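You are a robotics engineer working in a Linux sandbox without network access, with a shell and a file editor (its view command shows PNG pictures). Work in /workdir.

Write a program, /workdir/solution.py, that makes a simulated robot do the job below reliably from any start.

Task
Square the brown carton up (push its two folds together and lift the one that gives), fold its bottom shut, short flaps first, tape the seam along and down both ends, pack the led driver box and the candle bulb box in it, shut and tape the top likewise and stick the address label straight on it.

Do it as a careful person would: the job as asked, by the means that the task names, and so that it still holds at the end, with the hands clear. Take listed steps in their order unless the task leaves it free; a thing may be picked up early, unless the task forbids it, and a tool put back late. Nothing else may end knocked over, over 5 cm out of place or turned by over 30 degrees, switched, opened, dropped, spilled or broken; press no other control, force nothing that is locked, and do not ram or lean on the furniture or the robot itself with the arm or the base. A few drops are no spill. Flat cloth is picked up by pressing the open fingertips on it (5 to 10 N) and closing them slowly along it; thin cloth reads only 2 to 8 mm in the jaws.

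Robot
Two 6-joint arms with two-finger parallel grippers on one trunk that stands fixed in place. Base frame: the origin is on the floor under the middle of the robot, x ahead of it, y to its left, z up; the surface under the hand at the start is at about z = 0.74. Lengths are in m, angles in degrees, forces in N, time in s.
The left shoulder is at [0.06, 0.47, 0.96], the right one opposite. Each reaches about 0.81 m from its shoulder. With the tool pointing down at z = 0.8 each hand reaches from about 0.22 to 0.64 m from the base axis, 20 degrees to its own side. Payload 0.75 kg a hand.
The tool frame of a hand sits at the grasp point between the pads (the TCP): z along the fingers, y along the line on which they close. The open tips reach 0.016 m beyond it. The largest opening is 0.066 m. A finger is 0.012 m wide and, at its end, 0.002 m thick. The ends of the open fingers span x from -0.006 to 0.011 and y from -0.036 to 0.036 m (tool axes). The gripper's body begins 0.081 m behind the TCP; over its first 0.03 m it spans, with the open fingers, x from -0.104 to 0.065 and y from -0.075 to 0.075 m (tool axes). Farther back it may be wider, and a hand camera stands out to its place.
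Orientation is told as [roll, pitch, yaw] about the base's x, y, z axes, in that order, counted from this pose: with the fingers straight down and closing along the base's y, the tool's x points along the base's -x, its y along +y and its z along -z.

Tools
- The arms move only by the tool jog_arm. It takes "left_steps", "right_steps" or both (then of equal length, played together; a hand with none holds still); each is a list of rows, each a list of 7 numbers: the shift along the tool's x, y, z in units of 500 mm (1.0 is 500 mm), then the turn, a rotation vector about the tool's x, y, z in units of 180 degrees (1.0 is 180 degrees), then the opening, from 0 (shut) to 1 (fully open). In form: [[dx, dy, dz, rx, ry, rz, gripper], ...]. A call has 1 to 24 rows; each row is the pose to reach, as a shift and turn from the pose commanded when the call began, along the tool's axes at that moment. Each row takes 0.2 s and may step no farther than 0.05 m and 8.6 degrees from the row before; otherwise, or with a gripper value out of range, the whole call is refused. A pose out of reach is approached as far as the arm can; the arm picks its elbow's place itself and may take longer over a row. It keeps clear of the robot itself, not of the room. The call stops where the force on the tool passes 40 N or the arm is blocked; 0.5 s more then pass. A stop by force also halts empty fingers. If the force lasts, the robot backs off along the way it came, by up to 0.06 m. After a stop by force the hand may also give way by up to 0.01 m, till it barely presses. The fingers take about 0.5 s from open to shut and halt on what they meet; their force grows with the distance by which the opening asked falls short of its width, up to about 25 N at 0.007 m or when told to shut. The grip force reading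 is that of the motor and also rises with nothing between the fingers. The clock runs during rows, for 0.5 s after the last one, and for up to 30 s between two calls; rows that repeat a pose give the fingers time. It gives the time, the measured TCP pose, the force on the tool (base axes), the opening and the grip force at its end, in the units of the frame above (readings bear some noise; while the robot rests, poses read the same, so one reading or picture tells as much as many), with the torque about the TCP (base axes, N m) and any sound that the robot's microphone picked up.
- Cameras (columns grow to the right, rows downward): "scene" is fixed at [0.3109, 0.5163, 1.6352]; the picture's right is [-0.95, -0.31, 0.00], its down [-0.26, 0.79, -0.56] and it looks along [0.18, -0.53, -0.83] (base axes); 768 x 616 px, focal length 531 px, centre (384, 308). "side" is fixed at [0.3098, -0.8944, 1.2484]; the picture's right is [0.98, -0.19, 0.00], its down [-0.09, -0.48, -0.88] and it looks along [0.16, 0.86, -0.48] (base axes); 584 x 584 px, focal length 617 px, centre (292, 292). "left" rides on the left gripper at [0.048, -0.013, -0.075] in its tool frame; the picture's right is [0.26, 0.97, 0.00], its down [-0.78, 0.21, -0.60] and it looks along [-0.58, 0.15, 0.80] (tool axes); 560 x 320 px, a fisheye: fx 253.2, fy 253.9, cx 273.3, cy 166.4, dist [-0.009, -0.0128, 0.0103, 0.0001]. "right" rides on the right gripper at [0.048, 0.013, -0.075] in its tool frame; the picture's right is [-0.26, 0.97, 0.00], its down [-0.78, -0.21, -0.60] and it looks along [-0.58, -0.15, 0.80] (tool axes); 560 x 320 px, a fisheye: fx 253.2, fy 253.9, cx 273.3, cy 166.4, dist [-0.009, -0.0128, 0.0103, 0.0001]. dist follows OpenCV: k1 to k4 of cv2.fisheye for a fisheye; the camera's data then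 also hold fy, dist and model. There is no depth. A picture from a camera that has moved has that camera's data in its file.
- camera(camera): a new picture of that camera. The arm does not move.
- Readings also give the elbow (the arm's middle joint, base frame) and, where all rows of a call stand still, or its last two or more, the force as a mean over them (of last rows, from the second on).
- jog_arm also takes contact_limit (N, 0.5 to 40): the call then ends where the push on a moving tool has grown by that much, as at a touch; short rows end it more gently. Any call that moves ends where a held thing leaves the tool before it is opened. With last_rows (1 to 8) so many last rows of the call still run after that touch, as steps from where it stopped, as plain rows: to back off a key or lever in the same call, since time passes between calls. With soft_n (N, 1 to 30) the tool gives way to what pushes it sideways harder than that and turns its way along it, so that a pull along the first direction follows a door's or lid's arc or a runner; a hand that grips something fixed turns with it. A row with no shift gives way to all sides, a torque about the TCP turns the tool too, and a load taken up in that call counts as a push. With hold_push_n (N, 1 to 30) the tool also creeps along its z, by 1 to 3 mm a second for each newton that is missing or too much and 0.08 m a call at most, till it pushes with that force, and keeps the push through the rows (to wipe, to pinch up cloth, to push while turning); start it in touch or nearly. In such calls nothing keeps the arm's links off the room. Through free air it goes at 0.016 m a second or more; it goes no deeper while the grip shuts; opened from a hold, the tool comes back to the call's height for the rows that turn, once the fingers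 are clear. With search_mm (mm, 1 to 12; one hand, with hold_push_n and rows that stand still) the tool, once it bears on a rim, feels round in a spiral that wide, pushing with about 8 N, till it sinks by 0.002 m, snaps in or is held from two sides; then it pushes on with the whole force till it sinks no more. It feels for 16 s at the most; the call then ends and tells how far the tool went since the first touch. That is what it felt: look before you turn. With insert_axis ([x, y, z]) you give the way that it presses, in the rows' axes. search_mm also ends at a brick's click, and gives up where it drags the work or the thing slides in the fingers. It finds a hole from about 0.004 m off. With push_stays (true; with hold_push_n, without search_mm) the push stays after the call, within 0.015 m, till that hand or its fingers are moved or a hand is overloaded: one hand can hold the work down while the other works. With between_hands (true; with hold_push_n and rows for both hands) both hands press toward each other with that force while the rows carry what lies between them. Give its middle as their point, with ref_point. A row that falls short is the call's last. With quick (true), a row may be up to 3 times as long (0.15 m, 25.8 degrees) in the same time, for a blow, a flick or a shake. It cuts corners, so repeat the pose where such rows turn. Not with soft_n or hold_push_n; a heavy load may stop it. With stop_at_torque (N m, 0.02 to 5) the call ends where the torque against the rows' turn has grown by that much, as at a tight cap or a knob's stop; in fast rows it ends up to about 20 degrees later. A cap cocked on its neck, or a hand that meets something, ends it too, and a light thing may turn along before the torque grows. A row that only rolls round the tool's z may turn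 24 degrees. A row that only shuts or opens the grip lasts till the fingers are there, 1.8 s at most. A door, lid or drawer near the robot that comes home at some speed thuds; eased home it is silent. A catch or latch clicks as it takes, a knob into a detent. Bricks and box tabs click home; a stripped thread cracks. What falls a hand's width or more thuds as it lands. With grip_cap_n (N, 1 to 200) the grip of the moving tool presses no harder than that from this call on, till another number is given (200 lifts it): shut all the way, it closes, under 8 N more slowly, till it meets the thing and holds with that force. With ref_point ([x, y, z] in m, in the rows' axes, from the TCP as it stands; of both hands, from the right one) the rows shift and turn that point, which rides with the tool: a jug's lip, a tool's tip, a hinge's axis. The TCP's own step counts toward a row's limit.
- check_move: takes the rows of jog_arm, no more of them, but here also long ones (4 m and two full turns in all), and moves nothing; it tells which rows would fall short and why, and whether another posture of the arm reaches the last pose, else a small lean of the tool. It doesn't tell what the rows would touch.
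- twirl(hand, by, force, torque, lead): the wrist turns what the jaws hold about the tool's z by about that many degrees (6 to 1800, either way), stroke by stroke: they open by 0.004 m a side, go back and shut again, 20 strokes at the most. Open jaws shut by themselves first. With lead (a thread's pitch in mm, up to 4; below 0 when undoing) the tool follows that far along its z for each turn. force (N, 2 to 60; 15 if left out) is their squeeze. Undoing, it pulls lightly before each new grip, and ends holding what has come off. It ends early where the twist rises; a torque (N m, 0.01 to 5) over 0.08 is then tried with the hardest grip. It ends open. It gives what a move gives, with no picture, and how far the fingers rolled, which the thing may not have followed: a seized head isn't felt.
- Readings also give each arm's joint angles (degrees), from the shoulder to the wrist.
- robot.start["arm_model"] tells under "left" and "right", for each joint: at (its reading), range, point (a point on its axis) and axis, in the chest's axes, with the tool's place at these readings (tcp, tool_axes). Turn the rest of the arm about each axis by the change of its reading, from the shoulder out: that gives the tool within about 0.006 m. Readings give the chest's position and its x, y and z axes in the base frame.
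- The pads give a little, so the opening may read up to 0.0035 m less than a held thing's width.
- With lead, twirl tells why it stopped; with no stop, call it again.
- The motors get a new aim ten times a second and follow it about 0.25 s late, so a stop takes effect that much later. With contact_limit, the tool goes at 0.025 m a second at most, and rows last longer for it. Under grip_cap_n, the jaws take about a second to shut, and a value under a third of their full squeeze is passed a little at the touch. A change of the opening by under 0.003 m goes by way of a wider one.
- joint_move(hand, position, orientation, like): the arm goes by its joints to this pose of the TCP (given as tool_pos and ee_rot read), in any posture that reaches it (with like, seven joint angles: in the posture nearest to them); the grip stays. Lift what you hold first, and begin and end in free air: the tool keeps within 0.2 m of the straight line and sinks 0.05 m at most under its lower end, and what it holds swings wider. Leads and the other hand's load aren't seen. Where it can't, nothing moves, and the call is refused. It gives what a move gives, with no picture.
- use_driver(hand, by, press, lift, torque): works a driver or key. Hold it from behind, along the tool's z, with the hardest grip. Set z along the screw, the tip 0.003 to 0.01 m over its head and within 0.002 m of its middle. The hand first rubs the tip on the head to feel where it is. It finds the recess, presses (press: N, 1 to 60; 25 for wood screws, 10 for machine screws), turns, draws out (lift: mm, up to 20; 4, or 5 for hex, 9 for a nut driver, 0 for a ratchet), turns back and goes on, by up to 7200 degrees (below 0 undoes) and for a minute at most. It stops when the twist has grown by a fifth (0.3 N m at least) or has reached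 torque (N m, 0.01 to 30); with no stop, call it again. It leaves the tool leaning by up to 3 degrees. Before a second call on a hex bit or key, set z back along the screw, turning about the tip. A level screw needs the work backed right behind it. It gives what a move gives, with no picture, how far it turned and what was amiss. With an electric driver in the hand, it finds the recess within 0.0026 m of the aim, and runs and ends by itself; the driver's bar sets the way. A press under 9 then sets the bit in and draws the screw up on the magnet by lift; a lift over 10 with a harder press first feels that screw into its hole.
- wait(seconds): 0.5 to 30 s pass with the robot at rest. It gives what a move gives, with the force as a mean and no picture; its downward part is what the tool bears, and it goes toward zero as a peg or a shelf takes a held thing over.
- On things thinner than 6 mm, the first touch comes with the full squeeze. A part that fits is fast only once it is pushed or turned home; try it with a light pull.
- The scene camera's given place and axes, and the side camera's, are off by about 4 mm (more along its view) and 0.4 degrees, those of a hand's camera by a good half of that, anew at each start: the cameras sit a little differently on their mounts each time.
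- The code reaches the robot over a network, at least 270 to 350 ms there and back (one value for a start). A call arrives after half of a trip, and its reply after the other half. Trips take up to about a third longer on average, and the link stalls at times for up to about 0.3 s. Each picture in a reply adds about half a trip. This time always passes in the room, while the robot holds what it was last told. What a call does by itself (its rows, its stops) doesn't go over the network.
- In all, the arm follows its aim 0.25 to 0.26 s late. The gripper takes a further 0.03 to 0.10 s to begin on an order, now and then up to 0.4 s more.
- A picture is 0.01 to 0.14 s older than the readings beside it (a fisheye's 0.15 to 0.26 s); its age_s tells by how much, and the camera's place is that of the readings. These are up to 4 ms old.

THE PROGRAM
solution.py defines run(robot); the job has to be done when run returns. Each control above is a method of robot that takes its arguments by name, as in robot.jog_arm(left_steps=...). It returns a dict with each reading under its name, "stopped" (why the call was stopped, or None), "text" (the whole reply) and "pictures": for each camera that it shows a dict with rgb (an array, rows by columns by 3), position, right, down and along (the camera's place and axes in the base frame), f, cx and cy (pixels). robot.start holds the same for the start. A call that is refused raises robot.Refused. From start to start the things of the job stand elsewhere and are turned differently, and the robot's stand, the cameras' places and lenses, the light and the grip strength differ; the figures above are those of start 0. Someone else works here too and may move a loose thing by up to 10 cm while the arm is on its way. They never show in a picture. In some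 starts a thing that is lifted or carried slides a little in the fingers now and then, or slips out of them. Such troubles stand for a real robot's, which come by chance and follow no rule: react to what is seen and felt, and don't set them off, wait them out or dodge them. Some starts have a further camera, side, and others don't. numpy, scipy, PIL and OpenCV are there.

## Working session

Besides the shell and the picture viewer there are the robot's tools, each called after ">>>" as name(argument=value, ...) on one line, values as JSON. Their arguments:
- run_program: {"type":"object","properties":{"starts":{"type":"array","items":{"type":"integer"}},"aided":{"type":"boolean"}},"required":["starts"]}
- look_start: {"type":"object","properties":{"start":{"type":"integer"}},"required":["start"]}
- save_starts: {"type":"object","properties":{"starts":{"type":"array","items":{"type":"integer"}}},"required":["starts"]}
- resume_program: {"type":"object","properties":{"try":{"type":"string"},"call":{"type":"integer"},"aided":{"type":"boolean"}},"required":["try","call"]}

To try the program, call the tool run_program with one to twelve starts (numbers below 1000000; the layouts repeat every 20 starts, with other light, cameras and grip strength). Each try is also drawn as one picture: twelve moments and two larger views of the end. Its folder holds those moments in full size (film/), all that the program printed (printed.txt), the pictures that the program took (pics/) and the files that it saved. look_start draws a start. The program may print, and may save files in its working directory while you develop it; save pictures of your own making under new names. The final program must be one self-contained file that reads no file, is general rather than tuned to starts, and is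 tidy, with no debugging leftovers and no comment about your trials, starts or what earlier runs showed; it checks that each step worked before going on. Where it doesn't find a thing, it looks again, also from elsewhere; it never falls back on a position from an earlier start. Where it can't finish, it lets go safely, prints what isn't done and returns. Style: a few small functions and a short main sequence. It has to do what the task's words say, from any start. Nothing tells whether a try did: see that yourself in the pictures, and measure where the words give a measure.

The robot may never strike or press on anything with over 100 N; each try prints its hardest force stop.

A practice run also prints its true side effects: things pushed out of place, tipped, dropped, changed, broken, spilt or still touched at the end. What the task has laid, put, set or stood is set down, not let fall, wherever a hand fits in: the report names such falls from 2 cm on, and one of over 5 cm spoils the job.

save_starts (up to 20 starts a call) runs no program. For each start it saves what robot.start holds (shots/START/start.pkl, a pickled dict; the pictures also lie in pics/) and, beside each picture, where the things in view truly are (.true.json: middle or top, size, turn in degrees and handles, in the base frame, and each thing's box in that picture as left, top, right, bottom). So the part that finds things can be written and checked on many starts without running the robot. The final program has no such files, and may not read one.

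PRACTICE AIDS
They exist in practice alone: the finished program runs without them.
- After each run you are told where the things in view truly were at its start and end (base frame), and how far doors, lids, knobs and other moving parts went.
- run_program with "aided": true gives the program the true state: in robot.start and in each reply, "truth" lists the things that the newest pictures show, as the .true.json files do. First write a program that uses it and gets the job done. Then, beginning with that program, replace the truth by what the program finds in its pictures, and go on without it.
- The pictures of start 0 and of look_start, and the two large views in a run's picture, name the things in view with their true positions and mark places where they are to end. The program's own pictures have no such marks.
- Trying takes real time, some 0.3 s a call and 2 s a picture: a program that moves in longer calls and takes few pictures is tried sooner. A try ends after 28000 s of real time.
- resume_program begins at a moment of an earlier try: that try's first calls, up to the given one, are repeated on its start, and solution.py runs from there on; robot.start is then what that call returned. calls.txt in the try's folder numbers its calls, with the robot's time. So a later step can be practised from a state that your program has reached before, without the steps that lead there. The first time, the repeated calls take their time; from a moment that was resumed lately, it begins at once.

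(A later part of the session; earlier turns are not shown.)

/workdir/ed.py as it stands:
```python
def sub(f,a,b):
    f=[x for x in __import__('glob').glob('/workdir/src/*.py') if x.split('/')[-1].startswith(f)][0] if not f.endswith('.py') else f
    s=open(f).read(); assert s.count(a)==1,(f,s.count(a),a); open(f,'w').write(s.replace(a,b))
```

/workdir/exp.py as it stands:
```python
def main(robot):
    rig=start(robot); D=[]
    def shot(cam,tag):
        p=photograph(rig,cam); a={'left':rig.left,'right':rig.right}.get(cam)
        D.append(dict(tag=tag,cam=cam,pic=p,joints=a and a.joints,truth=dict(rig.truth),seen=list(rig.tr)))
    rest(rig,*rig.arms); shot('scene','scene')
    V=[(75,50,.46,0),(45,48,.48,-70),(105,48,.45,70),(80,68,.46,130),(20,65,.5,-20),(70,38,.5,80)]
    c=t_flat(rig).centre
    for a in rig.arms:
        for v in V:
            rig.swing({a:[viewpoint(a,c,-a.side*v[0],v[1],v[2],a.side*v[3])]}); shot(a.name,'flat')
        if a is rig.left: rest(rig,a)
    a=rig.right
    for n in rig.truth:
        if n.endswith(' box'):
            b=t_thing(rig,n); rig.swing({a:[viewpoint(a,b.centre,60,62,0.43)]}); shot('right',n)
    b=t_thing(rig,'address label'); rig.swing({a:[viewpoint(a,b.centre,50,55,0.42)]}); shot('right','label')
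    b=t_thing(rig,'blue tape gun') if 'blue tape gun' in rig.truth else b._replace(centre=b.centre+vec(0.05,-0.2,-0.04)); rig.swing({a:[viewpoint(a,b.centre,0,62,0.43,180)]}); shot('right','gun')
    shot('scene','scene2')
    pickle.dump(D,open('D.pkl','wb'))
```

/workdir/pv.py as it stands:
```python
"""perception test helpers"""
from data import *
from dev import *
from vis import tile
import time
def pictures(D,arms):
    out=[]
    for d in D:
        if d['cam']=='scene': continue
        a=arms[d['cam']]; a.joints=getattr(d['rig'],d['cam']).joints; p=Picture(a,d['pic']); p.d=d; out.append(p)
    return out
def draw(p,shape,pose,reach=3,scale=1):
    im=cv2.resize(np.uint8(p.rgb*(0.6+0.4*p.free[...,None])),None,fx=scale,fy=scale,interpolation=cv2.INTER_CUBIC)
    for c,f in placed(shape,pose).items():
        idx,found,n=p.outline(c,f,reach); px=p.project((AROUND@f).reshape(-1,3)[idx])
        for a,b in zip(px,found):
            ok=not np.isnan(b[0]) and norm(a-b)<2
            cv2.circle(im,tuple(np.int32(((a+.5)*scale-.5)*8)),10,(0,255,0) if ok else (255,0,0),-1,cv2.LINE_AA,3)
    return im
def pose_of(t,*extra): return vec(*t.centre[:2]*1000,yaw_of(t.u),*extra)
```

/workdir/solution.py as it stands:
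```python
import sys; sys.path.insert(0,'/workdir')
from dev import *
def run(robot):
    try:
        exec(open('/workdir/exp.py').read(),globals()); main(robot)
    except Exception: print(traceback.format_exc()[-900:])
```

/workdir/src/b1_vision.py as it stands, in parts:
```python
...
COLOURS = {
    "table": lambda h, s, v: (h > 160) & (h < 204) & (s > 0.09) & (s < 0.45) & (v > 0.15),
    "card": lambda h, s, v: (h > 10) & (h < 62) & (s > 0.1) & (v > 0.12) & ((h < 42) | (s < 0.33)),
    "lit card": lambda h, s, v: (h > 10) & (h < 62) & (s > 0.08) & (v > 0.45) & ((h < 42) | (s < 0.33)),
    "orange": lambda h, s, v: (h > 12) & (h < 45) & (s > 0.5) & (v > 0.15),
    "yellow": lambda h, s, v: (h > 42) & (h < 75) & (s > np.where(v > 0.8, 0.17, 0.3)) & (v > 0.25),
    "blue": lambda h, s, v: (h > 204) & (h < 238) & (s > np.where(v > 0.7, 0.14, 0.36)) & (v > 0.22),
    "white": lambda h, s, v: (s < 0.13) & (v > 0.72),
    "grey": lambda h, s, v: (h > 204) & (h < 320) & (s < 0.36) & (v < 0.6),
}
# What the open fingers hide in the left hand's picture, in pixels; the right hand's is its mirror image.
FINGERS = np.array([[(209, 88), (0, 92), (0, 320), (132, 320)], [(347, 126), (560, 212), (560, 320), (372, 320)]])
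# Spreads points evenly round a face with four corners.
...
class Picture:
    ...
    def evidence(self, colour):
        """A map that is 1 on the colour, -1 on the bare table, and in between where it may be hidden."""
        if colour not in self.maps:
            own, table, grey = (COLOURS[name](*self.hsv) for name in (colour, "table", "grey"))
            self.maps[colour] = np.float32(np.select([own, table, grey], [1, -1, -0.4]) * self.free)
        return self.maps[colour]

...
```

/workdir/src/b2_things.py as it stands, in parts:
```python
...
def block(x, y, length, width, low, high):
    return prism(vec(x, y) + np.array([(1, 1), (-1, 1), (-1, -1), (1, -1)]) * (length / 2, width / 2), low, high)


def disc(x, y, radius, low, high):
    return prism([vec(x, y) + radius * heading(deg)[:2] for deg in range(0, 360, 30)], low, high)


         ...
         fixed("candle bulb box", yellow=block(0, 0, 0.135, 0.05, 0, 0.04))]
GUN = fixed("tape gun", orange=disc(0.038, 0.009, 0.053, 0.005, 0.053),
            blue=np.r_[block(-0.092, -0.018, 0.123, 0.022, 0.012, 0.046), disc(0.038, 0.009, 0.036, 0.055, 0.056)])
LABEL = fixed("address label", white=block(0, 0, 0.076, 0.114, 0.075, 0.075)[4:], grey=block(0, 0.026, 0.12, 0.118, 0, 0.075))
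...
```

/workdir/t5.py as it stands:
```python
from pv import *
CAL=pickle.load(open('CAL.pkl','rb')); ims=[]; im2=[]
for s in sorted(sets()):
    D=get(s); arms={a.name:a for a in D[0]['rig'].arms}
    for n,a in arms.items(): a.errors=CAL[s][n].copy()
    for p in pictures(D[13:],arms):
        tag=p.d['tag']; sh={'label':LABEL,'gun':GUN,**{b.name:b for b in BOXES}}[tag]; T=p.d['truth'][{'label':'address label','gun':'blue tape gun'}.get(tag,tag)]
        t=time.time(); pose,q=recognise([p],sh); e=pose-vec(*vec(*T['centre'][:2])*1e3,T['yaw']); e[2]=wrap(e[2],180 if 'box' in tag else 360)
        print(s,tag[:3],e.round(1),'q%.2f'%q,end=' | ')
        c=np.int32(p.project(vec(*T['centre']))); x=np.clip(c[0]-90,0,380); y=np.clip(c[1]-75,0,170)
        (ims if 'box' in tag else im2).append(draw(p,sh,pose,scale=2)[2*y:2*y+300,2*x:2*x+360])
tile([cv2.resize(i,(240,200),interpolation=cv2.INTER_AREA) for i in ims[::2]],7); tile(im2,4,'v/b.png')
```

```bash
cd /workdir; python3 - <<'EOF'
from ed import sub
f='src/b1_vision.py'
sub(f,'''            own, table, grey = (COLOURS[name](*self.hsv) for name in (colour, "table", "grey"))
            self.maps[colour] = np.float32(np.select([own, table, grey], [1, -1, -0.4]) * self.free)''','''            kinds = [COLOURS[name](*self.hsv) for name in (colour, "white", "table", "grey")]
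            glare = 0.6 if colour in GLOSSY else 0
            self.maps[colour] = np.float32(np.select(kinds, [1, glare, -1, -0.4]) * self.free)''')
sub(f,'''}
# What the open''','''}
GLOSSY = "yellow", "blue"
# What the open''')
sub(f,'"white": lambda h, s, v: (s < 0.13) & (v > 0.72)','"white": lambda h, s, v: (s < np.where((h > 120) & (h < 204), 0.08, 0.17)) & (v > 0.65)')
sub(f,"(h < 75) & (s > np.where(v > 0.8, 0.17, 0.3)) & (v > 0.25)","(h < 75) & (s > np.where(v > 0.7, 0.17, 0.3)) & (v > 0.25)")
sub(f,"(h < 238) & (s > np.where(v > 0.7, 0.14, 0.36)) & (v > 0.22)","(h < 238) & (s > np.where(v > 0.6, 0.17, 0.36)) & (v > 0.22)")
sub('src/b2_things.py',"disc(0.038, 0.009, 0.053, 0.005, 0.053)","disc(0.038, 0.01, 0.055, 0.004, 0.054)")
sub('src/b2_things.py',"block(-0.092, -0.018, 0.123, 0.022, 0.012, 0.046), disc(0.038, 0.009, 0.036, 0.055, 0.056)","block(-0.087, -0.017, 0.129, 0.02, 0.014, 0.044), disc(0.038, 0.01, 0.038, 0.054, 0.054)")
sub('t5.py',"print(s,tag[:3],e.round(1),'q%.2f'%q,end=' | ')","bad=np.abs(e).max()>4 or q<0.7\n        if bad or 'box' not in tag: print(s,tag[:3],e.round(1),'q%.2f'%q,end=' | ')\n        if 'box' in tag and not bad: continue")
sub('t5.py',"ims[::2]","ims")
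EOF
python3 t5.py
```

```text
2 led [6.8 8.1 0.3] q0.61 | 2 lab [-0.2 -0.1  0.3] q0.70 | 2 gun [-1.5  2.   0.5] q0.91 | 3 led [-106.3  271.4  -88. ] q0.29 | 3 can [ 23.6 -32.    0.3] q0.45 | 4 lab [-0.1  1.  -1.5] q0.76 | 4 gun [-1.8 -1.8 -0.7] q0.84 | 5 led [ 12.8 -31.5  -0.9] q0.71 | 7 led [-148.7  299.2  -10. ] q0.38 | 7 can [-96.7 254.8 -23.1] q0.39 | 7 lab [-1.5  4.   0. ] q0.81 | 7 gun [0.6 6.  0.1] q0.93 | 8 led [4.5 3.7 0.6] q0.95 | 13 led [-143.5  258.1   63.9] q0.29 | 18 lab [-0.2  0.8 -0.8] q0.82 | 18 gun [ 0.3 -1.8  0.1] q0.91 | 
```

View /workdir/v/a.png

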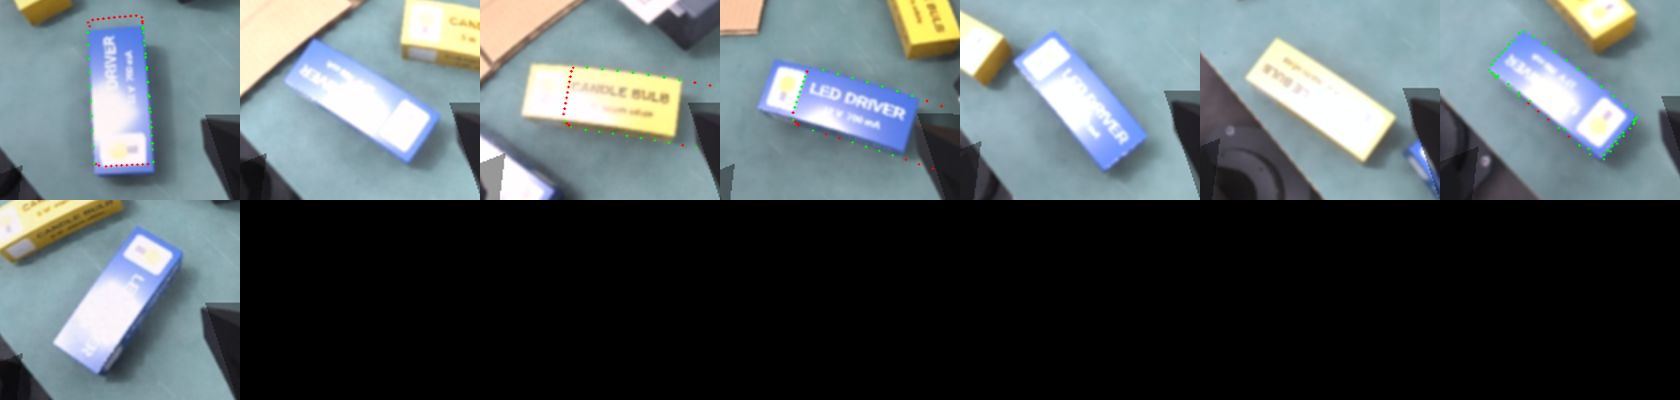

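```bash
cd /workdir; wc -l src/*.py dev.py dry.py exp.py solution.py; cat src/a_core.py
```

```text
  361 src/a_core.py
  172 src/b1_vision.py
   91 src/b2_things.py
  236 src/c_carton.py
  154 src/d_tape.py
  119 src/e_pack.py
   48 src/f_label.py
  123 dev.py
   82 dry.py
   20 exp.py
    6 solution.py
 1412 total
"""Squares up a flat carton, tapes its bottom, packs two boxes, tapes its top and labels it.

Lengths are in m, angles in degrees, forces in N. A hand's place is the point between its
fingertips; its axes are the columns of a matrix, z along the fingers and y across the jaws.
"""
from collections import namedtuple
from contextlib import suppress
from itertools import product

import cv2
import numpy as np
from scipy.linalg import block_diag
from scipy.ndimage import gaussian_filter, gaussian_filter1d, map_coordinates, maximum_filter
from scipy.spatial.transform import Rotation

X, Y, Z = np.eye(3)
NONE = np.zeros(3)
TABLE = 0.74


class Trouble(Exception):
    """A step did not work out."""


# ---------------------------------------------------------------- geometry

def vec(*values):
    return np.array(values, float)


def norm(v):
    return float(np.linalg.norm(v))


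def unit(v):
    return v / norm(v)


def sin(deg):
    return np.sin(np.radians(deg))


def cos(deg):
    return np.cos(np.radians(deg))


def wrap(deg, period=360):
    return (deg + period / 2) % period - period / 2


def heading(deg):
    return vec(cos(deg), sin(deg), 0)


def yaw_of(v):
    return np.degrees(np.arctan2(v[1], v[0]))


def left_of(v):
    return vec(-v[1], v[0], 0)


def at_height(p, z):
    return vec(p[0], p[1], z)


def rot(axis, deg=1.0):
    """Rotation about a unit axis, or by a rotation vector in degrees."""
    return cv2.Rodrigues(np.radians(axis * deg))[0]


def turn_between(a, b):
    """Rotation vector, in degrees, that takes axes a to axes b."""
    return Rotation.from_matrix(b @ a.T).as_rotvec(degrees=True)


def frame(z, y):
    z = unit(z)
    y = unit(y - z * (y @ z))
    return np.c_[np.cross(y, z), y, z]


def lean(toward, deg, y):
    """Hand axes with the fingers pointing down, tipped by deg toward a level direction."""
    return frame(toward * sin(deg) - Z * cos(deg), y)


def facing(toward, pitch):
    """Hand axes with the camera up and the fingers pitched below a level direction."""
    return lean(toward, 90 - pitch, -left_of(toward))


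# ---------------------------------------------------------------- arms

UPPER_ARM, FOREARM, HAND, TIP = vec(0.05955, 0, 0.3), 0.3, 0.2157, 0.016
FLANGE = np.array([[0, 0, 1], [0, 1, 0], [-1, 0, 0]], float)
DOWN = np.diag([-1.0, 1, -1])
LOW, HIGH = vec(-175, -104, 2, -175, -105, -175), vec(175, 70, 178, 175, 126, 175)
STIFFNESS = vec(80, 200, 200, 44, 54, 13.6)
REACH = 0.575

# Where a hand is to go; a field left out stays as it was. force is what the hand is to exert.
Aim = namedtuple("Aim", "tip axes grip force", defaults=(None,) * 4)


class Arm:
    """One arm: its kinematics, its calibration and what it was last told."""

    def __init__(self, name, reply):
        self.name = name
        self.side = 1 if name == "left" else -1
        self.shoulder = vec(0.06, 0.47 * self.side, 0.96)
        self.errors = np.zeros(12)    # of the six joint readings and of the camera's mount
        self.contact = NONE           # where it pushes, in hand axes from the tip
        self.load = NONE, 0.0         # where a carried weight acts, and how much it is
        self.grip = 1.0
        self.read(reply)
        self.restart()

    def read(self, reply):
        angles = Rotation.from_euler("xyz", reply[self.name + "_ee_rot"], degrees=True)
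        axes = angles.as_matrix() @ DOWN
        self.reading = vec(*reply[self.name + "_tool_pos"]) + TIP * axes[:, 2], axes
        self.joints = np.delete(vec(*reply[self.name + "_joint angles"]), 2)
        self.width = reply[self.name + "_grip_width"]

    def restart(self):
        """Takes the pose that the arm has now as the one that it was told."""
        self.sent, self.planned = self.reading, self.joints + self.errors[:6]
        self.trend, self.force, self.adrift = np.zeros(6), NONE, True

    def measured(self):
        return self.forward(self.joints + self.errors[:6])

    def aim(self):
        return Aim(*self.forward(self.planned), self.grip, self.force)

    def forward(self, q):
        axes = rot(Z, -self.side * q[0]) @ rot(Y, q[1])
        elbow = self.shoulder + axes @ UPPER_ARM
        axes = axes @ rot(Y, q[2] - 90)
        wrist = elbow + FOREARM * axes[:, 0]
        axes = axes @ rot(X, -self.side * q[3]) @ rot(Y, q[4]) @ rot(X, -self.side * q[5])
        return wrist + HAND * axes[:, 0], axes @ FLANGE

    def error_stiffness(self):
        """How unlikely each error is: the hand may be read some degrees off, but its tip only by millimetres."""
        q = vec(0, 45, 100, 0, 45, 0)
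        shifts = np.array([self.forward(q + e[:6])[0] - self.forward(q)[0] for e in np.eye(12)]) / 0.002
        return shifts @ shifts.T + np.diag(vec(1, 0.4, 0.5, 2.5, 1.5, 3, 2, 2, 3, 0.25, 0.25, 0.25) ** -2)

    def stretch(self, tip, axes):
        return norm(tip - HAND * axes[:, 2] - self.shoulder)

    def postures(self, tip, axes):
        """The joint angles for a pose, with the wrist bent either way."""
        wrist = tip - HAND * axes[:, 2] - self.shoulder
        a, d, out = norm(UPPER_ARM), norm(wrist), norm(wrist[:2])
        if d > a + FOREARM - 0.004:
            raise Trouble(f"the {self.name} hand cannot reach there")
        upper = np.arctan2(wrist[2], out) + np.arccos((a * a + d * d - FOREARM ** 2) / (2 * a * d))
        fore = np.degrees(np.arctan2(wrist[2] - a * np.sin(upper), out - a * np.cos(upper)))
        q1 = np.degrees(np.arctan2(UPPER_ARM[2], UPPER_ARM[0]) - upper)
        rest = (rot(Z, yaw_of(wrist)) @ rot(Y, -fore)).T @ axes @ FLANGE.T
        q3, q4, q5 = Rotation.from_matrix(rest).as_euler("XYX", degrees=True)
        q = vec(yaw_of(wrist), q1, 90 - fore - q1, q3, q4, q5) * [-self.side, 1, 1, -self.side, 1, -self.side]
        return q, wrap(q * [1, 1, 1, 1, -1, 1] + [0, 0, 0, 180, 0, 180])

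    def inverse(self, tip, axes, near):
        options = [near + wrap(q - near) for q in self.postures(tip, axes)]
        return min(options, key=lambda q: np.abs(q - near).sum())

    def posture_for(self, aims):
        """Joint angles for the first aim from which the arm can go on through all the others."""
        def cost(first):
            track = [first]
            for aim in complete(self.aim(), aims):
                track.append(self.inverse(aim.tip, aim.axes, track[-1]))
            margin = min((np.array(track) - LOW).min(), (HIGH - np.array(track)).min())
            return 100 * max(12 - margin, 0) + 0.3 * np.abs(first - self.planned).sum() + 100 * (first[4] < -10)
        return min(self.postures(*aims[0][:2]), key=cost)

    def joint_track(self, goal, grip, n):
        """Steps by the joints to a goal, on which the hand does not dip."""
        track, heights = [], (self.aim().tip[2], self.forward(goal)[0][2])
        shares = np.arange(1, n + 1) / n
        bent = np.abs(np.interp(shares, (0, 1), (self.planned[4], goal[4]))) > 16
        rolls = np.cumsum(bent + 1e-3) / np.sum(bent + 1e-3)    # a straight wrist must not roll
        for t, roll in zip(shares, rolls):
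            q = self.planned + vec(t, t, t, roll, t, roll) * (goal - self.planned)
            tip, axes = self.forward(q)
            dip = np.interp(t, (0, 1), heights) - tip[2]
            if dip > 0 and self.stretch(tip + dip * Z, axes) < 0.6:
                q[:3] = self.postures(tip + dip * Z, axes)[0][:3]
            track.append((q, self.grip if grip is None else grip, NONE))
        return track

    def deflection(self, q, point, force):
        """How far the soft joints give way when a point of the hand exerts a force."""
        def work(q):
            tip, axes = self.forward(q)
            return force @ (tip + axes @ point)
        if not force.any():
            return np.zeros(6)
        torque = [(work(q + 0.01 * e) - work(q)) / np.radians(0.01) for e in np.eye(6)]
        return np.degrees(torque / STIFFNESS)

    def motor_pose(self, q, force):
        """The pose to ask for so that the arm gets to q despite sag, friction and the force."""
        self.trend = np.clip(self.trend + (q - self.planned) / 0.15, -1, 1)
        self.planned, self.force = q, force
        upper, fore = norm(UPPER_ARM) * cos(78.8 - q[1]), FOREARM * cos(q[1] + q[2] - 90)
        sag = vec(0, 0.25 + 3.4 * upper + 0.9 * fore, 0.48, 0, -0.06, 0)
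        friction = vec(0.17, 0.25 + 1.4 * upper + fore, 0.58, 0.25, 0.3, 0.24)
        give = self.deflection(q, self.contact, force) + self.deflection(q, self.load[0], self.load[1] * Z)
        return self.forward(q - self.errors[:6] - sag + friction * self.trend + give)


def complete(start, aims):
    """The aims with the fields that they leave out filled in."""
    filled = [start]
    for aim in aims:
        filled.append(Aim(*[old if new is None else new for old, new in zip(filled[-1], aim)]))
    return filled[1:]


def blend(a, b, t):
    """The pose a share t of the way from pose a to pose b."""
    return a[0] + t * (b[0] - a[0]), rot(turn_between(a[1], b[1]), t) @ a[1]


def rows_needed(a, b, step, turn):
    return max(norm(b[0] - a[0]) / step, norm(turn_between(a[1], b[1])) / turn)


class Rig:
    """The robot, and what has been learnt about it and its table."""

    def __init__(self, robot):
        self.robot = robot
        self.left, self.right = Arm("left", robot.start), Arm("right", robot.start)
        self.arms = self.left, self.right
        self.edge = None
        self.heard = ""

    def call(self, name, **arguments):
        try:
            reply = getattr(self.robot, name)(**arguments)
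        except self.robot.Refused as refusal:
            raise Trouble(f"{name} was refused: {refusal}")
        for arm in self.arms:
            if arm.name + "_ee_rot" in reply:
                arm.read(reply)
        self.heard += "".join(line for line in reply["text"].split("\n") if line.startswith("heard"))
        return reply

    def send(self, rows):
        """Sends rows, each {arm: (tip, axes, grip)}, as shifts and turns from the last pose."""
        steps = {}
        for arm in rows[0]:
            start, base = arm.sent
            steps[arm.name + "_steps"] = [
                [*(base.T @ (tip - start - TIP * (axes - base)[:, 2]) / 0.5).tolist(),
                 *(base.T @ turn_between(base, axes) / 180).tolist(), float(grip)]
                for tip, axes, grip in (row[arm] for row in rows)]
        reply = self.call("jog_arm", **steps)
        short = "out of reach" in reply["text"]
        for arm, (tip, axes, grip) in rows[-1].items():
            arm.sent, arm.grip, arm.adrift = (tip, axes), grip, arm.adrift or short
            if reply["stopped"] or short and norm(arm.measured()[0] - arm.aim().tip) > 0.03:
                arm.restart()
                raise Trouble(reply["stopped"] or f"the {arm.name} hand fell short")

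    def play(self, tracks):
        """Plays {arm: [(joint angles, grip, force), ...]}, the arms in step."""
        rows, last = [], {arm: arm.sent for arm in tracks}
        for points in zip(*tracks.values()):
            poses = {arm: arm.motor_pose(q, force) for arm, (q, _, force) in zip(tracks, points)}
            n = 1 + int(max(rows_needed(last[arm], poses[arm], 0.046, 8.3) for arm in tracks))
            rows += [{arm: (*blend(last[arm], poses[arm], (i + 1) / n), point[1])
                      for arm, point in zip(tracks, points)} for i in range(n)]
            last = poses
        for i in range(0, len(rows), 24):
            self.send(rows[i:i + 24])

    def move(self, paths, step=0.03, turn=6, hold=0):
        """Moves the hands of {arm: [aims]} on straight lines, in step."""
        tracks = {arm: [(arm.planned, arm.grip, arm.force)] for arm in paths}
        paths = {arm: [arm.aim()] + complete(arm.aim(), aims) for arm, aims in paths.items()}
        for legs in zip(*[zip(aims, aims[1:]) for aims in paths.values()]):
            n = 1 + int(max(max(rows_needed(a, b, step, turn), norm(b.force - a.force) / 2.5) for a, b in legs))
            for (arm, (a, b)), t in product(zip(paths, legs), np.arange(1, n + 1) / n):
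                q = arm.inverse(*blend(a, b, t), tracks[arm][-1][0])
                if (q < LOW - 1).any() or (q > HIGH + 1).any():
                    raise Trouble(f"the {arm.name} arm cannot take that pose")
                tracks[arm].append((q, b.grip, a.force + t * (b.force - a.force)))
        self.play({arm: track[1:] + track[-1:] * hold for arm, track in tracks.items()})

    def go(self, arm, *aims, **options):
        self.move({arm: aims}, **options)

    def both(self, *pairs, **options):
        """Moves both hands through pairs of aims, the left one first."""
        self.move(dict(zip(self.arms, zip(*pairs))), **options)

    def shift(self, arms, by, **options):
        """Moves a hand, or several, by a vector and takes their push off."""
        arms = [arms] if isinstance(arms, Arm) else arms
        self.move({arm: [within_reach(arm, Aim(arm.aim().tip + by, arm.aim().axes, force=NONE))]
                   for arm in arms}, **options)

    def swing(self, paths):
        """Goes through free air to the first aim of each {arm: [aims]}, in a posture fit for the rest."""
        goals = {arm: arm.posture_for(aims) for arm, aims in paths.items()}
        n = 1 + int(max(np.max(np.abs(q - arm.planned) / [4, 4, 4, 7, 6, 8]) for arm, q in goals.items()))
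        self.play({arm: arm.joint_track(goals[arm], aims[0].grip, n) for arm, aims in paths.items()})
        for arm in goals:
            if arm.adrift or np.abs(arm.joints + arm.errors[:6] - arm.planned).max() > 3:
                self.anchor(arm)

    def anchor(self, arm):
        """Brings an arm that has strayed to its planned posture, if the robot finds a way."""
        tip, axes = arm.motor_pose(arm.planned, NONE)
        angles = Rotation.from_matrix(axes @ DOWN).as_euler("xyz", degrees=True)
        with suppress(Trouble):
            self.call("joint_move", hand=arm.name, position=(tip - TIP * axes[:, 2]).tolist(),
                      orientation=angles.tolist(), like=np.insert(arm.planned, 2, 0).tolist())
            arm.sent, arm.adrift = (tip, axes), False

    def approach(self, arm, *aims, then=(), **options):
        """Swings to the first aim and moves through the others; then will follow later."""
        self.swing({arm: (*aims, *then)})
        self.go(arm, *aims[1:], **options)

    def approach_both(self, *pairs, then=()):
        self.swing(dict(zip(self.arms, zip(*pairs, *then))))
        self.both(*pairs[1:])


def raised(aim, height):
    return aim._replace(tip=aim.tip + height * Z, force=NONE)


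def raised_pair(pair, height):
    return [raised(aim, height) for aim in pair]


def within_reach(arm, aim):
    """The aim, with the fingers tipped outward as far as the arm needs to reach it."""
    away = unit(at_height(aim.tip - arm.shoulder, 0))
    for deg in range(0, 60, 2):
        axes = rot(-left_of(away), deg) @ aim.axes
        if arm.stretch(aim.tip, axes) < REACH:
            break
    return aim._replace(axes=axes)


def reach_down(arm, points, y):
    """Hand axes that point as nearly down as the arm can at all the points."""
    far = max(points, key=lambda p: norm(p - arm.shoulder))
    return within_reach(arm, Aim(far, frame(-Z, y))).axes
```

```bash
cd /workdir; cat src/b1_vision.py src/b2_things.py
```

```text
# ---------------------------------------------------------------- pictures

TABLE_COLOUR = vec(130, 158, 164)
COLOURS = {
    "table": lambda h, s, v: (h > 160) & (h < 204) & (s > 0.09) & (s < 0.45) & (v > 0.15),
    "card": lambda h, s, v: (h > 10) & (h < 62) & (s > 0.1) & (v > 0.12) & ((h < 42) | (s < 0.33)),
    "lit card": lambda h, s, v: (h > 10) & (h < 62) & (s > 0.08) & (v > 0.45) & ((h < 42) | (s < 0.33)),
    "orange": lambda h, s, v: (h > 12) & (h < 45) & (s > 0.5) & (v > 0.15),
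    "yellow": lambda h, s, v: (h > 42) & (h < 75) & (s > np.where(v > 0.7, 0.17, 0.3)) & (v > 0.25),
    "blue": lambda h, s, v: (h > 204) & (h < 238) & (s > np.where(v > 0.6, 0.17, 0.36)) & (v > 0.22),
    "white": lambda h, s, v: (s < np.where((h > 120) & (h < 204), 0.08, 0.17)) & (v > 0.65),
    "grey": lambda h, s, v: (h > 204) & (h < 320) & (s < 0.36) & (v < 0.6),
}
GLOSSY = "yellow", "blue"
# What the open fingers hide in the left hand's picture, in pixels; the right hand's is its mirror image.
FINGERS = np.array([[(209, 88), (0, 92), (0, 320), (132, 320)], [(347, 126), (560, 212), (560, 320), (372, 320)]])
# Spreads points evenly round a face with four corners.
AROUND = np.array([np.interp(np.arange(0, 4, 0.1), range(5), np.r_[row, row[0]]) for row in np.eye(4)]).T


class Picture:
    """A picture from a hand's camera, with its colour cast taken out."""

    def __init__(self, arm, data):
        self.arm, self.joints = arm, arm.joints
        self.focal, self.middle, self.dist = vec(data["f"], data["fy"]), vec(data["cx"], data["cy"]), data["dist"]
        tip, axes = arm.forward(arm.joints)
        self.mount = axes.T @ (data["position"] - tip), axes.T @ np.c_[data["right"], data["down"], data["along"]]
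        rgb = cv2.GaussianBlur(np.float32(data["rgb"]), (0, 0), 0.8)
        r, g, b = np.moveaxis(rgb, 2, 0)
        table = rgb[(r < 0.93 * g) & (b > 0.9 * g) & (b < 1.16 * g) & (g > 70)]
        gain = TABLE_COLOUR / np.median(table, 0) if len(table) > 2000 else np.ones(3)
        self.rgb = np.float32(np.minimum(rgb * gain / gain.min(), 255))
        self.hsv = np.moveaxis(cv2.cvtColor(self.rgb / 255, cv2.COLOR_RGB2HSV), 2, 0)
        self.free = np.ones(r.shape, np.float32)
        cv2.fillPoly(self.free, np.int32((FINGERS - (280, 0)) * (arm.side, 1) + (280, 0)), 0)
        self.maps = {}

    def project(self, points):
        errors = self.arm.errors
        tip, axes = self.arm.forward(self.joints + errors[:6])
        seen = (points - tip - axes @ (self.mount[0] + errors[6:9] / 1000)) @ (axes @ rot(errors[9:]) @ self.mount[1])
        off = np.linalg.norm(seen[..., :2], axis=-1, keepdims=True) + 1e-9
        angle = np.arctan2(off, seen[..., 2:])
        stretch = np.polyval([*self.dist[::-1], 1], np.minimum(angle ** 2, 2))
        return self.middle - 0.5 + self.focal * seen[..., :2] / off * angle * stretch

    def evidence(self, colour):
        """A map that is 1 on the colour, -1 on the bare table, and in between where it may be hidden."""
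        if colour not in self.maps:
            kinds = [COLOURS[name](*self.hsv) for name in (colour, "white", "table", "grey")]
            glare = 0.6 if colour in GLOSSY else 0
            self.maps[colour] = np.float32(np.select(kinds, [1, glare, -1, -0.4]) * self.free)
        return self.maps[colour]

    def cover(self, faces, rim=0):
        """A map that is 1 where the faces would show and -1 in a rim round them."""
        mask = np.zeros_like(self.free)
        outlines = np.int32(4 * self.project(AROUND[::2] @ faces))
        if rim:
            cv2.polylines(mask, outlines, True, -1, 2 * rim, shift=2)
        for outline in outlines:
            cv2.fillPoly(mask, [outline], 1, shift=2)
        return mask

    def outline(self, colour, faces, reach):
        """Looks for the faces' outline: which of their points lie on it, and its place and normal there."""
        pixels = self.project(AROUND @ faces)
        step = (np.roll(pixels, -1, 1) - pixels).reshape(-1, 2)
        length = np.linalg.norm(step, axis=1)
        pixels, normal = pixels.reshape(-1, 2), step[:, ::-1] * (1, -1) / (length[:, None] + 1e-9)
        mask = cv2.morphologyEx(self.cover(faces), cv2.MORPH_CLOSE, np.ones((7, 7), np.uint8))
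        outward = np.round(sample(mask, pixels - 2.5 * normal) - sample(mask, pixels + 2.5 * normal))
        stride = np.ceil(4 / (length + 0.1))
        nth = np.arange(len(pixels)) % 10
        index = np.flatnonzero((outward != 0) & (nth > 0) & (nth % stride == stride // 2))
        normal = normal[index] * outward[index, None]
        offsets = np.arange(-reach - 3, reach + 3.1, 0.5)
        lines = pixels[index, None] + offsets[:, None] * normal[:, None]
        change = np.linalg.norm([gaussian_filter1d(sample(self.rgb[..., c], lines), 1.2, order=1) for c in range(3)],
                                axis=0)[:, 6:-6]
        evidence, free = sample(self.evidence(colour), lines), sample(self.free, lines) > 0.99
        fall = np.maximum(evidence[:, :-12] - evidence[:, 12:], 0) * free[:, :-12] * free[:, 12:]
        best = np.argmax(change * fall * (1 - 0.5 * (offsets[6:-6] / reach) ** 2), axis=1)
        peak = change ** 2 * (np.abs(np.arange(change.shape[1]) - best[:, None]) <= 3)
        place = peak @ offsets[6:-6] / (peak.sum(1) + 1e-9)
        visible = free[:, len(offsets) // 2]
        place[(change * fall)[np.arange(len(index)), best] < 2.5] = np.nan
        return index[visible], (pixels[index] + place[:, None] * normal)[visible], normal[visible]


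def sample(image, pixels):
    return map_coordinates(image, [pixels[..., 1], pixels[..., 0]], order=1)


# ---------------------------------------------------------------- fitting shapes to pictures

# parts gives {colour: faces}; it takes the angles, which are expected within spread of these values.
Shape = namedtuple("Shape", "name parts angles spread", defaults=((), ()))


def placed(shape, pose):
    """The shape's parts at a pose: x and y in mm, the yaw, and the shape's own angles."""
    shift, turn = vec(*pose[:2] / 1000, TABLE), rot(Z, pose[2])
    return {colour: shift + faces @ turn.T for colour, faces in shape.parts(*pose[3:]).items()}


def match(pictures, shape, pose):
    """How well the shape covers its colours, with the table round it."""
    return sum(np.vdot(picture.cover(faces, 4), picture.evidence(colour))
               for colour, faces in placed(shape, pose).items() for picture in pictures)


def climb(pictures, shape, pose, sizes):
    """Shifts the pose in steps of those sizes for as long as it matches better."""
    best = match(pictures, shape, pose)
    steps = np.diag([2, 2, 1, *np.divide(shape.spread, 12)])[:4]
    for size, step in product(sizes, (*steps, *-steps)):
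        while np.all(np.abs((pose + size * step)[3:] - shape.angles) <= 1.5 * vec(*shape.spread)):
            score = match(pictures, shape, pose + size * step)
            if score <= best:
                break
            best, pose = score, pose + size * step
    return best, pose


def search(pictures, shape):
    """The likeliest rough poses of the shape, wherever it is on the table."""
    colour, faces = next(iter(shape.parts(*shape.angles).items()))
    grid = np.moveaxis(np.mgrid[0.15:0.9:0.01, -0.7:0.6:0.01, :1], 0, 3)[:, :, 0] + (TABLE + faces[..., 2].mean()) * Z
    votes = sum(sample(picture.evidence(colour), picture.project(grid)) for picture in pictures)
    votes = gaussian_filter(votes, 60 * faces[..., :2].reshape(-1, 2).std(0).mean())
    peaks = votes == maximum_filter(votes, 7)
    found = [climb(pictures, shape, vec(*1000 * spot[:2], yaw, *shape.angles), (12, 6))
             for spot in grid[peaks][np.argsort(-votes[peaks])[:2]] for yaw in range(0, 360, 40)]
    found.sort(key=lambda entry: -entry[0])
    return [climb(pictures, shape, pose, (6, 3, 1.5))[1] for _, pose in found[:3]]


def refine(pictures, shape, pose, arms=(), reaches=(10, 6, 4, 3)):
    """Fits the pose, and the errors of those arms, to outlines; also gives the share of them that fits."""
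    def misses(values):
        for arm, errors in zip(arms, values[len(pose):].reshape(-1, 12)):
            arm.errors = errors
        parts = placed(shape, values[:len(pose)])
        return np.concatenate([np.sum((picture.project((AROUND @ parts[colour]).reshape(-1, 3)[index]) - found)
                                      * normal, axis=1) for picture, colour, index, found, normal in outlines])

    values = np.concatenate([pose, *[arm.errors for arm in arms]])
    expected = np.concatenate([pose[:3], shape.angles, np.zeros(12 * len(arms))])
    stiffness = block_diag(np.diag(vec(30, 30, 15, *shape.spread) ** -2), *[arm.error_stiffness() for arm in arms])
    for reach in reaches:
        outlines = [(picture, colour, *picture.outline(colour, faces, reach))
                    for colour, faces in placed(shape, values[:len(pose)]).items() for picture in pictures]
        miss = misses(values)
        seen = ~np.isnan(miss)
        slopes = np.array([(misses(values + 0.01 * e) - miss)[seen] / 0.01 for e in np.eye(len(values))]).T
        step = np.zeros(len(values))
        for _ in range(8):
            weights = 0.15 / (1 + ((miss[seen] + slopes @ step) / (0.3 * reach)) ** 2)
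            step = np.linalg.solve(slopes.T * weights @ slopes + stiffness,
                                   stiffness @ (expected - values) - slopes.T * weights @ miss[seen])
        values = values + step
    miss = misses(values)
    return values[:len(pose)], np.sum(np.abs(miss) < 2) / max(len(miss), 25)


def recognise(pictures, shape):
    """The pose of the shape in the pictures, and the share of its outline that fits there."""
    return max((refine(pictures, shape, pose) for pose in search(pictures, shape)), key=lambda fit: fit[1])


# ---------------------------------------------------------------- the things of the job

Thing = namedtuple("Thing", "centre u")
Tube = namedtuple("Tube", "centre u angle")
Carton = namedtuple("Carton", "centre u skew shorts longs")
INVERTED, UPRIGHT = TABLE + 0.1715, TABLE + 0.1035


def panel(a, b, across):
    return [a, b, b + across, a + across]


def prism(outline, low, high):
    """The sides and the top of an upright block or cylinder."""
    n = len(outline)
    ring = [vec(*corner, high) for corner in outline] * 2
    return np.array([panel(ring[i], ring[i + 1], (low - high) * Z) for i in range(n)]
                    + [ring[i:i + 2] + ring[i + n // 2:i + n // 2 + 2] for i in range(n // 2 if n > 4 else 1)])


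def block(x, y, length, width, low, high):
    return prism(vec(x, y) + np.array([(1, 1), (-1, 1), (-1, -1), (1, -1)]) * (length / 2, width / 2), low, high)


def disc(x, y, radius, low, high):
    return prism([vec(x, y) + radius * heading(deg)[:2] for deg in range(0, 360, 30)], low, high)


def flat_parts():
    faces = [panel(vec(-0.171, -0.05, 0.007), vec(-0.029, -0.05, 0.012), 0.1 * Y),
             panel(vec(-0.029, -0.05, 0.0125), vec(0.171, -0.05, 0.0125), 0.1 * Y)]
    for s in (1, -1):
        faces += [panel(vec(-0.167, s * 0.048, 0.007), vec(-0.029, s * 0.048, 0.012), s * 0.0705 * Y),
                  panel(vec(-0.029, s * 0.048, 0.0125), vec(0.168, s * 0.048, 0.0125), s * 0.0732 * Y)]
    return {"lit card": np.array(faces)}


def tube_parts(angle):
    up = 0.143 * vec(cos(angle), 0, sin(angle))
    ring = [corner + vec(0, -0.1205, 0.002) for corner in panel(-0.102 * X, 0.102 * X, up)] * 2
    return {"card": np.array([panel(ring[i], ring[i + 1], 0.241 * Y) for i in range(4)])}


def carton_parts(height, skew, *flaps):
    """The walls, and the near and far short flaps and the right and left long ones, folded in so far."""
    across, top = heading(90 + skew), (height - TABLE) * Z
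    faces = [panel(-0.1 * X - 0.07 * across, 0.1 * X - 0.07 * across, 0.14 * across)] if height < INVERTED else []
    for angle, (out, along) in zip(flaps, ((-X, across), (X, across), (-across, X), (across, X))):
        reach, half, lower = (0.1037, 0.0725, 0.0037) if along is across else (0.0737, 0.1025, 0)
        a, b = top + reach * out - half * along, top + reach * out + half * along
        flap = 0.072 * (Z * cos(angle) - out * sin(angle))
        faces += [panel(a, b, -top), panel(a + 0.005 * along - lower * Z, b - 0.005 * along - lower * Z, flap)]
    return {"card": np.array(faces)}


def tube_shape(angle):
    return Shape("opened carton", tube_parts, (angle,), (15,))


def carton_shape(height, shorts, longs):
    """The standing carton, its short and its long flaps folded in by about so much."""
    return Shape("carton", lambda *angles: carton_parts(height, *angles), (0, shorts, shorts, longs, longs),
                 (4, 10, 10, 15, 15))


def fixed(name, **parts):
    return Shape(name, lambda: parts)


FLAT = Shape("flat carton", flat_parts)
BOXES = [fixed("led driver box", blue=block(0, 0, 0.135, 0.05, 0, 0.04)),
         fixed("candle bulb box", yellow=block(0, 0, 0.135, 0.05, 0, 0.04))]
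GUN = fixed("tape gun", orange=disc(0.038, 0.01, 0.055, 0.004, 0.054),
            blue=np.r_[block(-0.087, -0.017, 0.129, 0.02, 0.014, 0.044), disc(0.038, 0.01, 0.038, 0.054, 0.054)])
LABEL = fixed("address label", white=block(0, 0, 0.076, 0.114, 0.075, 0.075)[4:], grey=block(0, 0.026, 0.12, 0.118, 0, 0.075))


def viewpoint(arm, target, yaw, pitch, distance, roll=0):
    """The aim at which the hand's camera looks at the target, the wrist that far off or as near as it gets."""
    wanted = target - distance * (heading(yaw) * cos(pitch) - Z * sin(pitch)) - arm.shoulder
    wrist = arm.shoulder + unit(wanted) * np.clip(norm(wanted), 0.27, 0.56)
    sight = unit(target - wrist)
    axes = rot(sight, roll) @ frame(sight, -left_of(sight)) @ rot(Y, 8)
    return Aim(wrist + HAND * axes[:, 2], axes, 1)


def rest(rig, *arms):
    """Takes hands out of the way."""
    rig.swing({arm: [Aim(vec(0.3, 0.45 * arm.side, 1.02), facing(-arm.side * Y, 80), 1)] for arm in arms})
```

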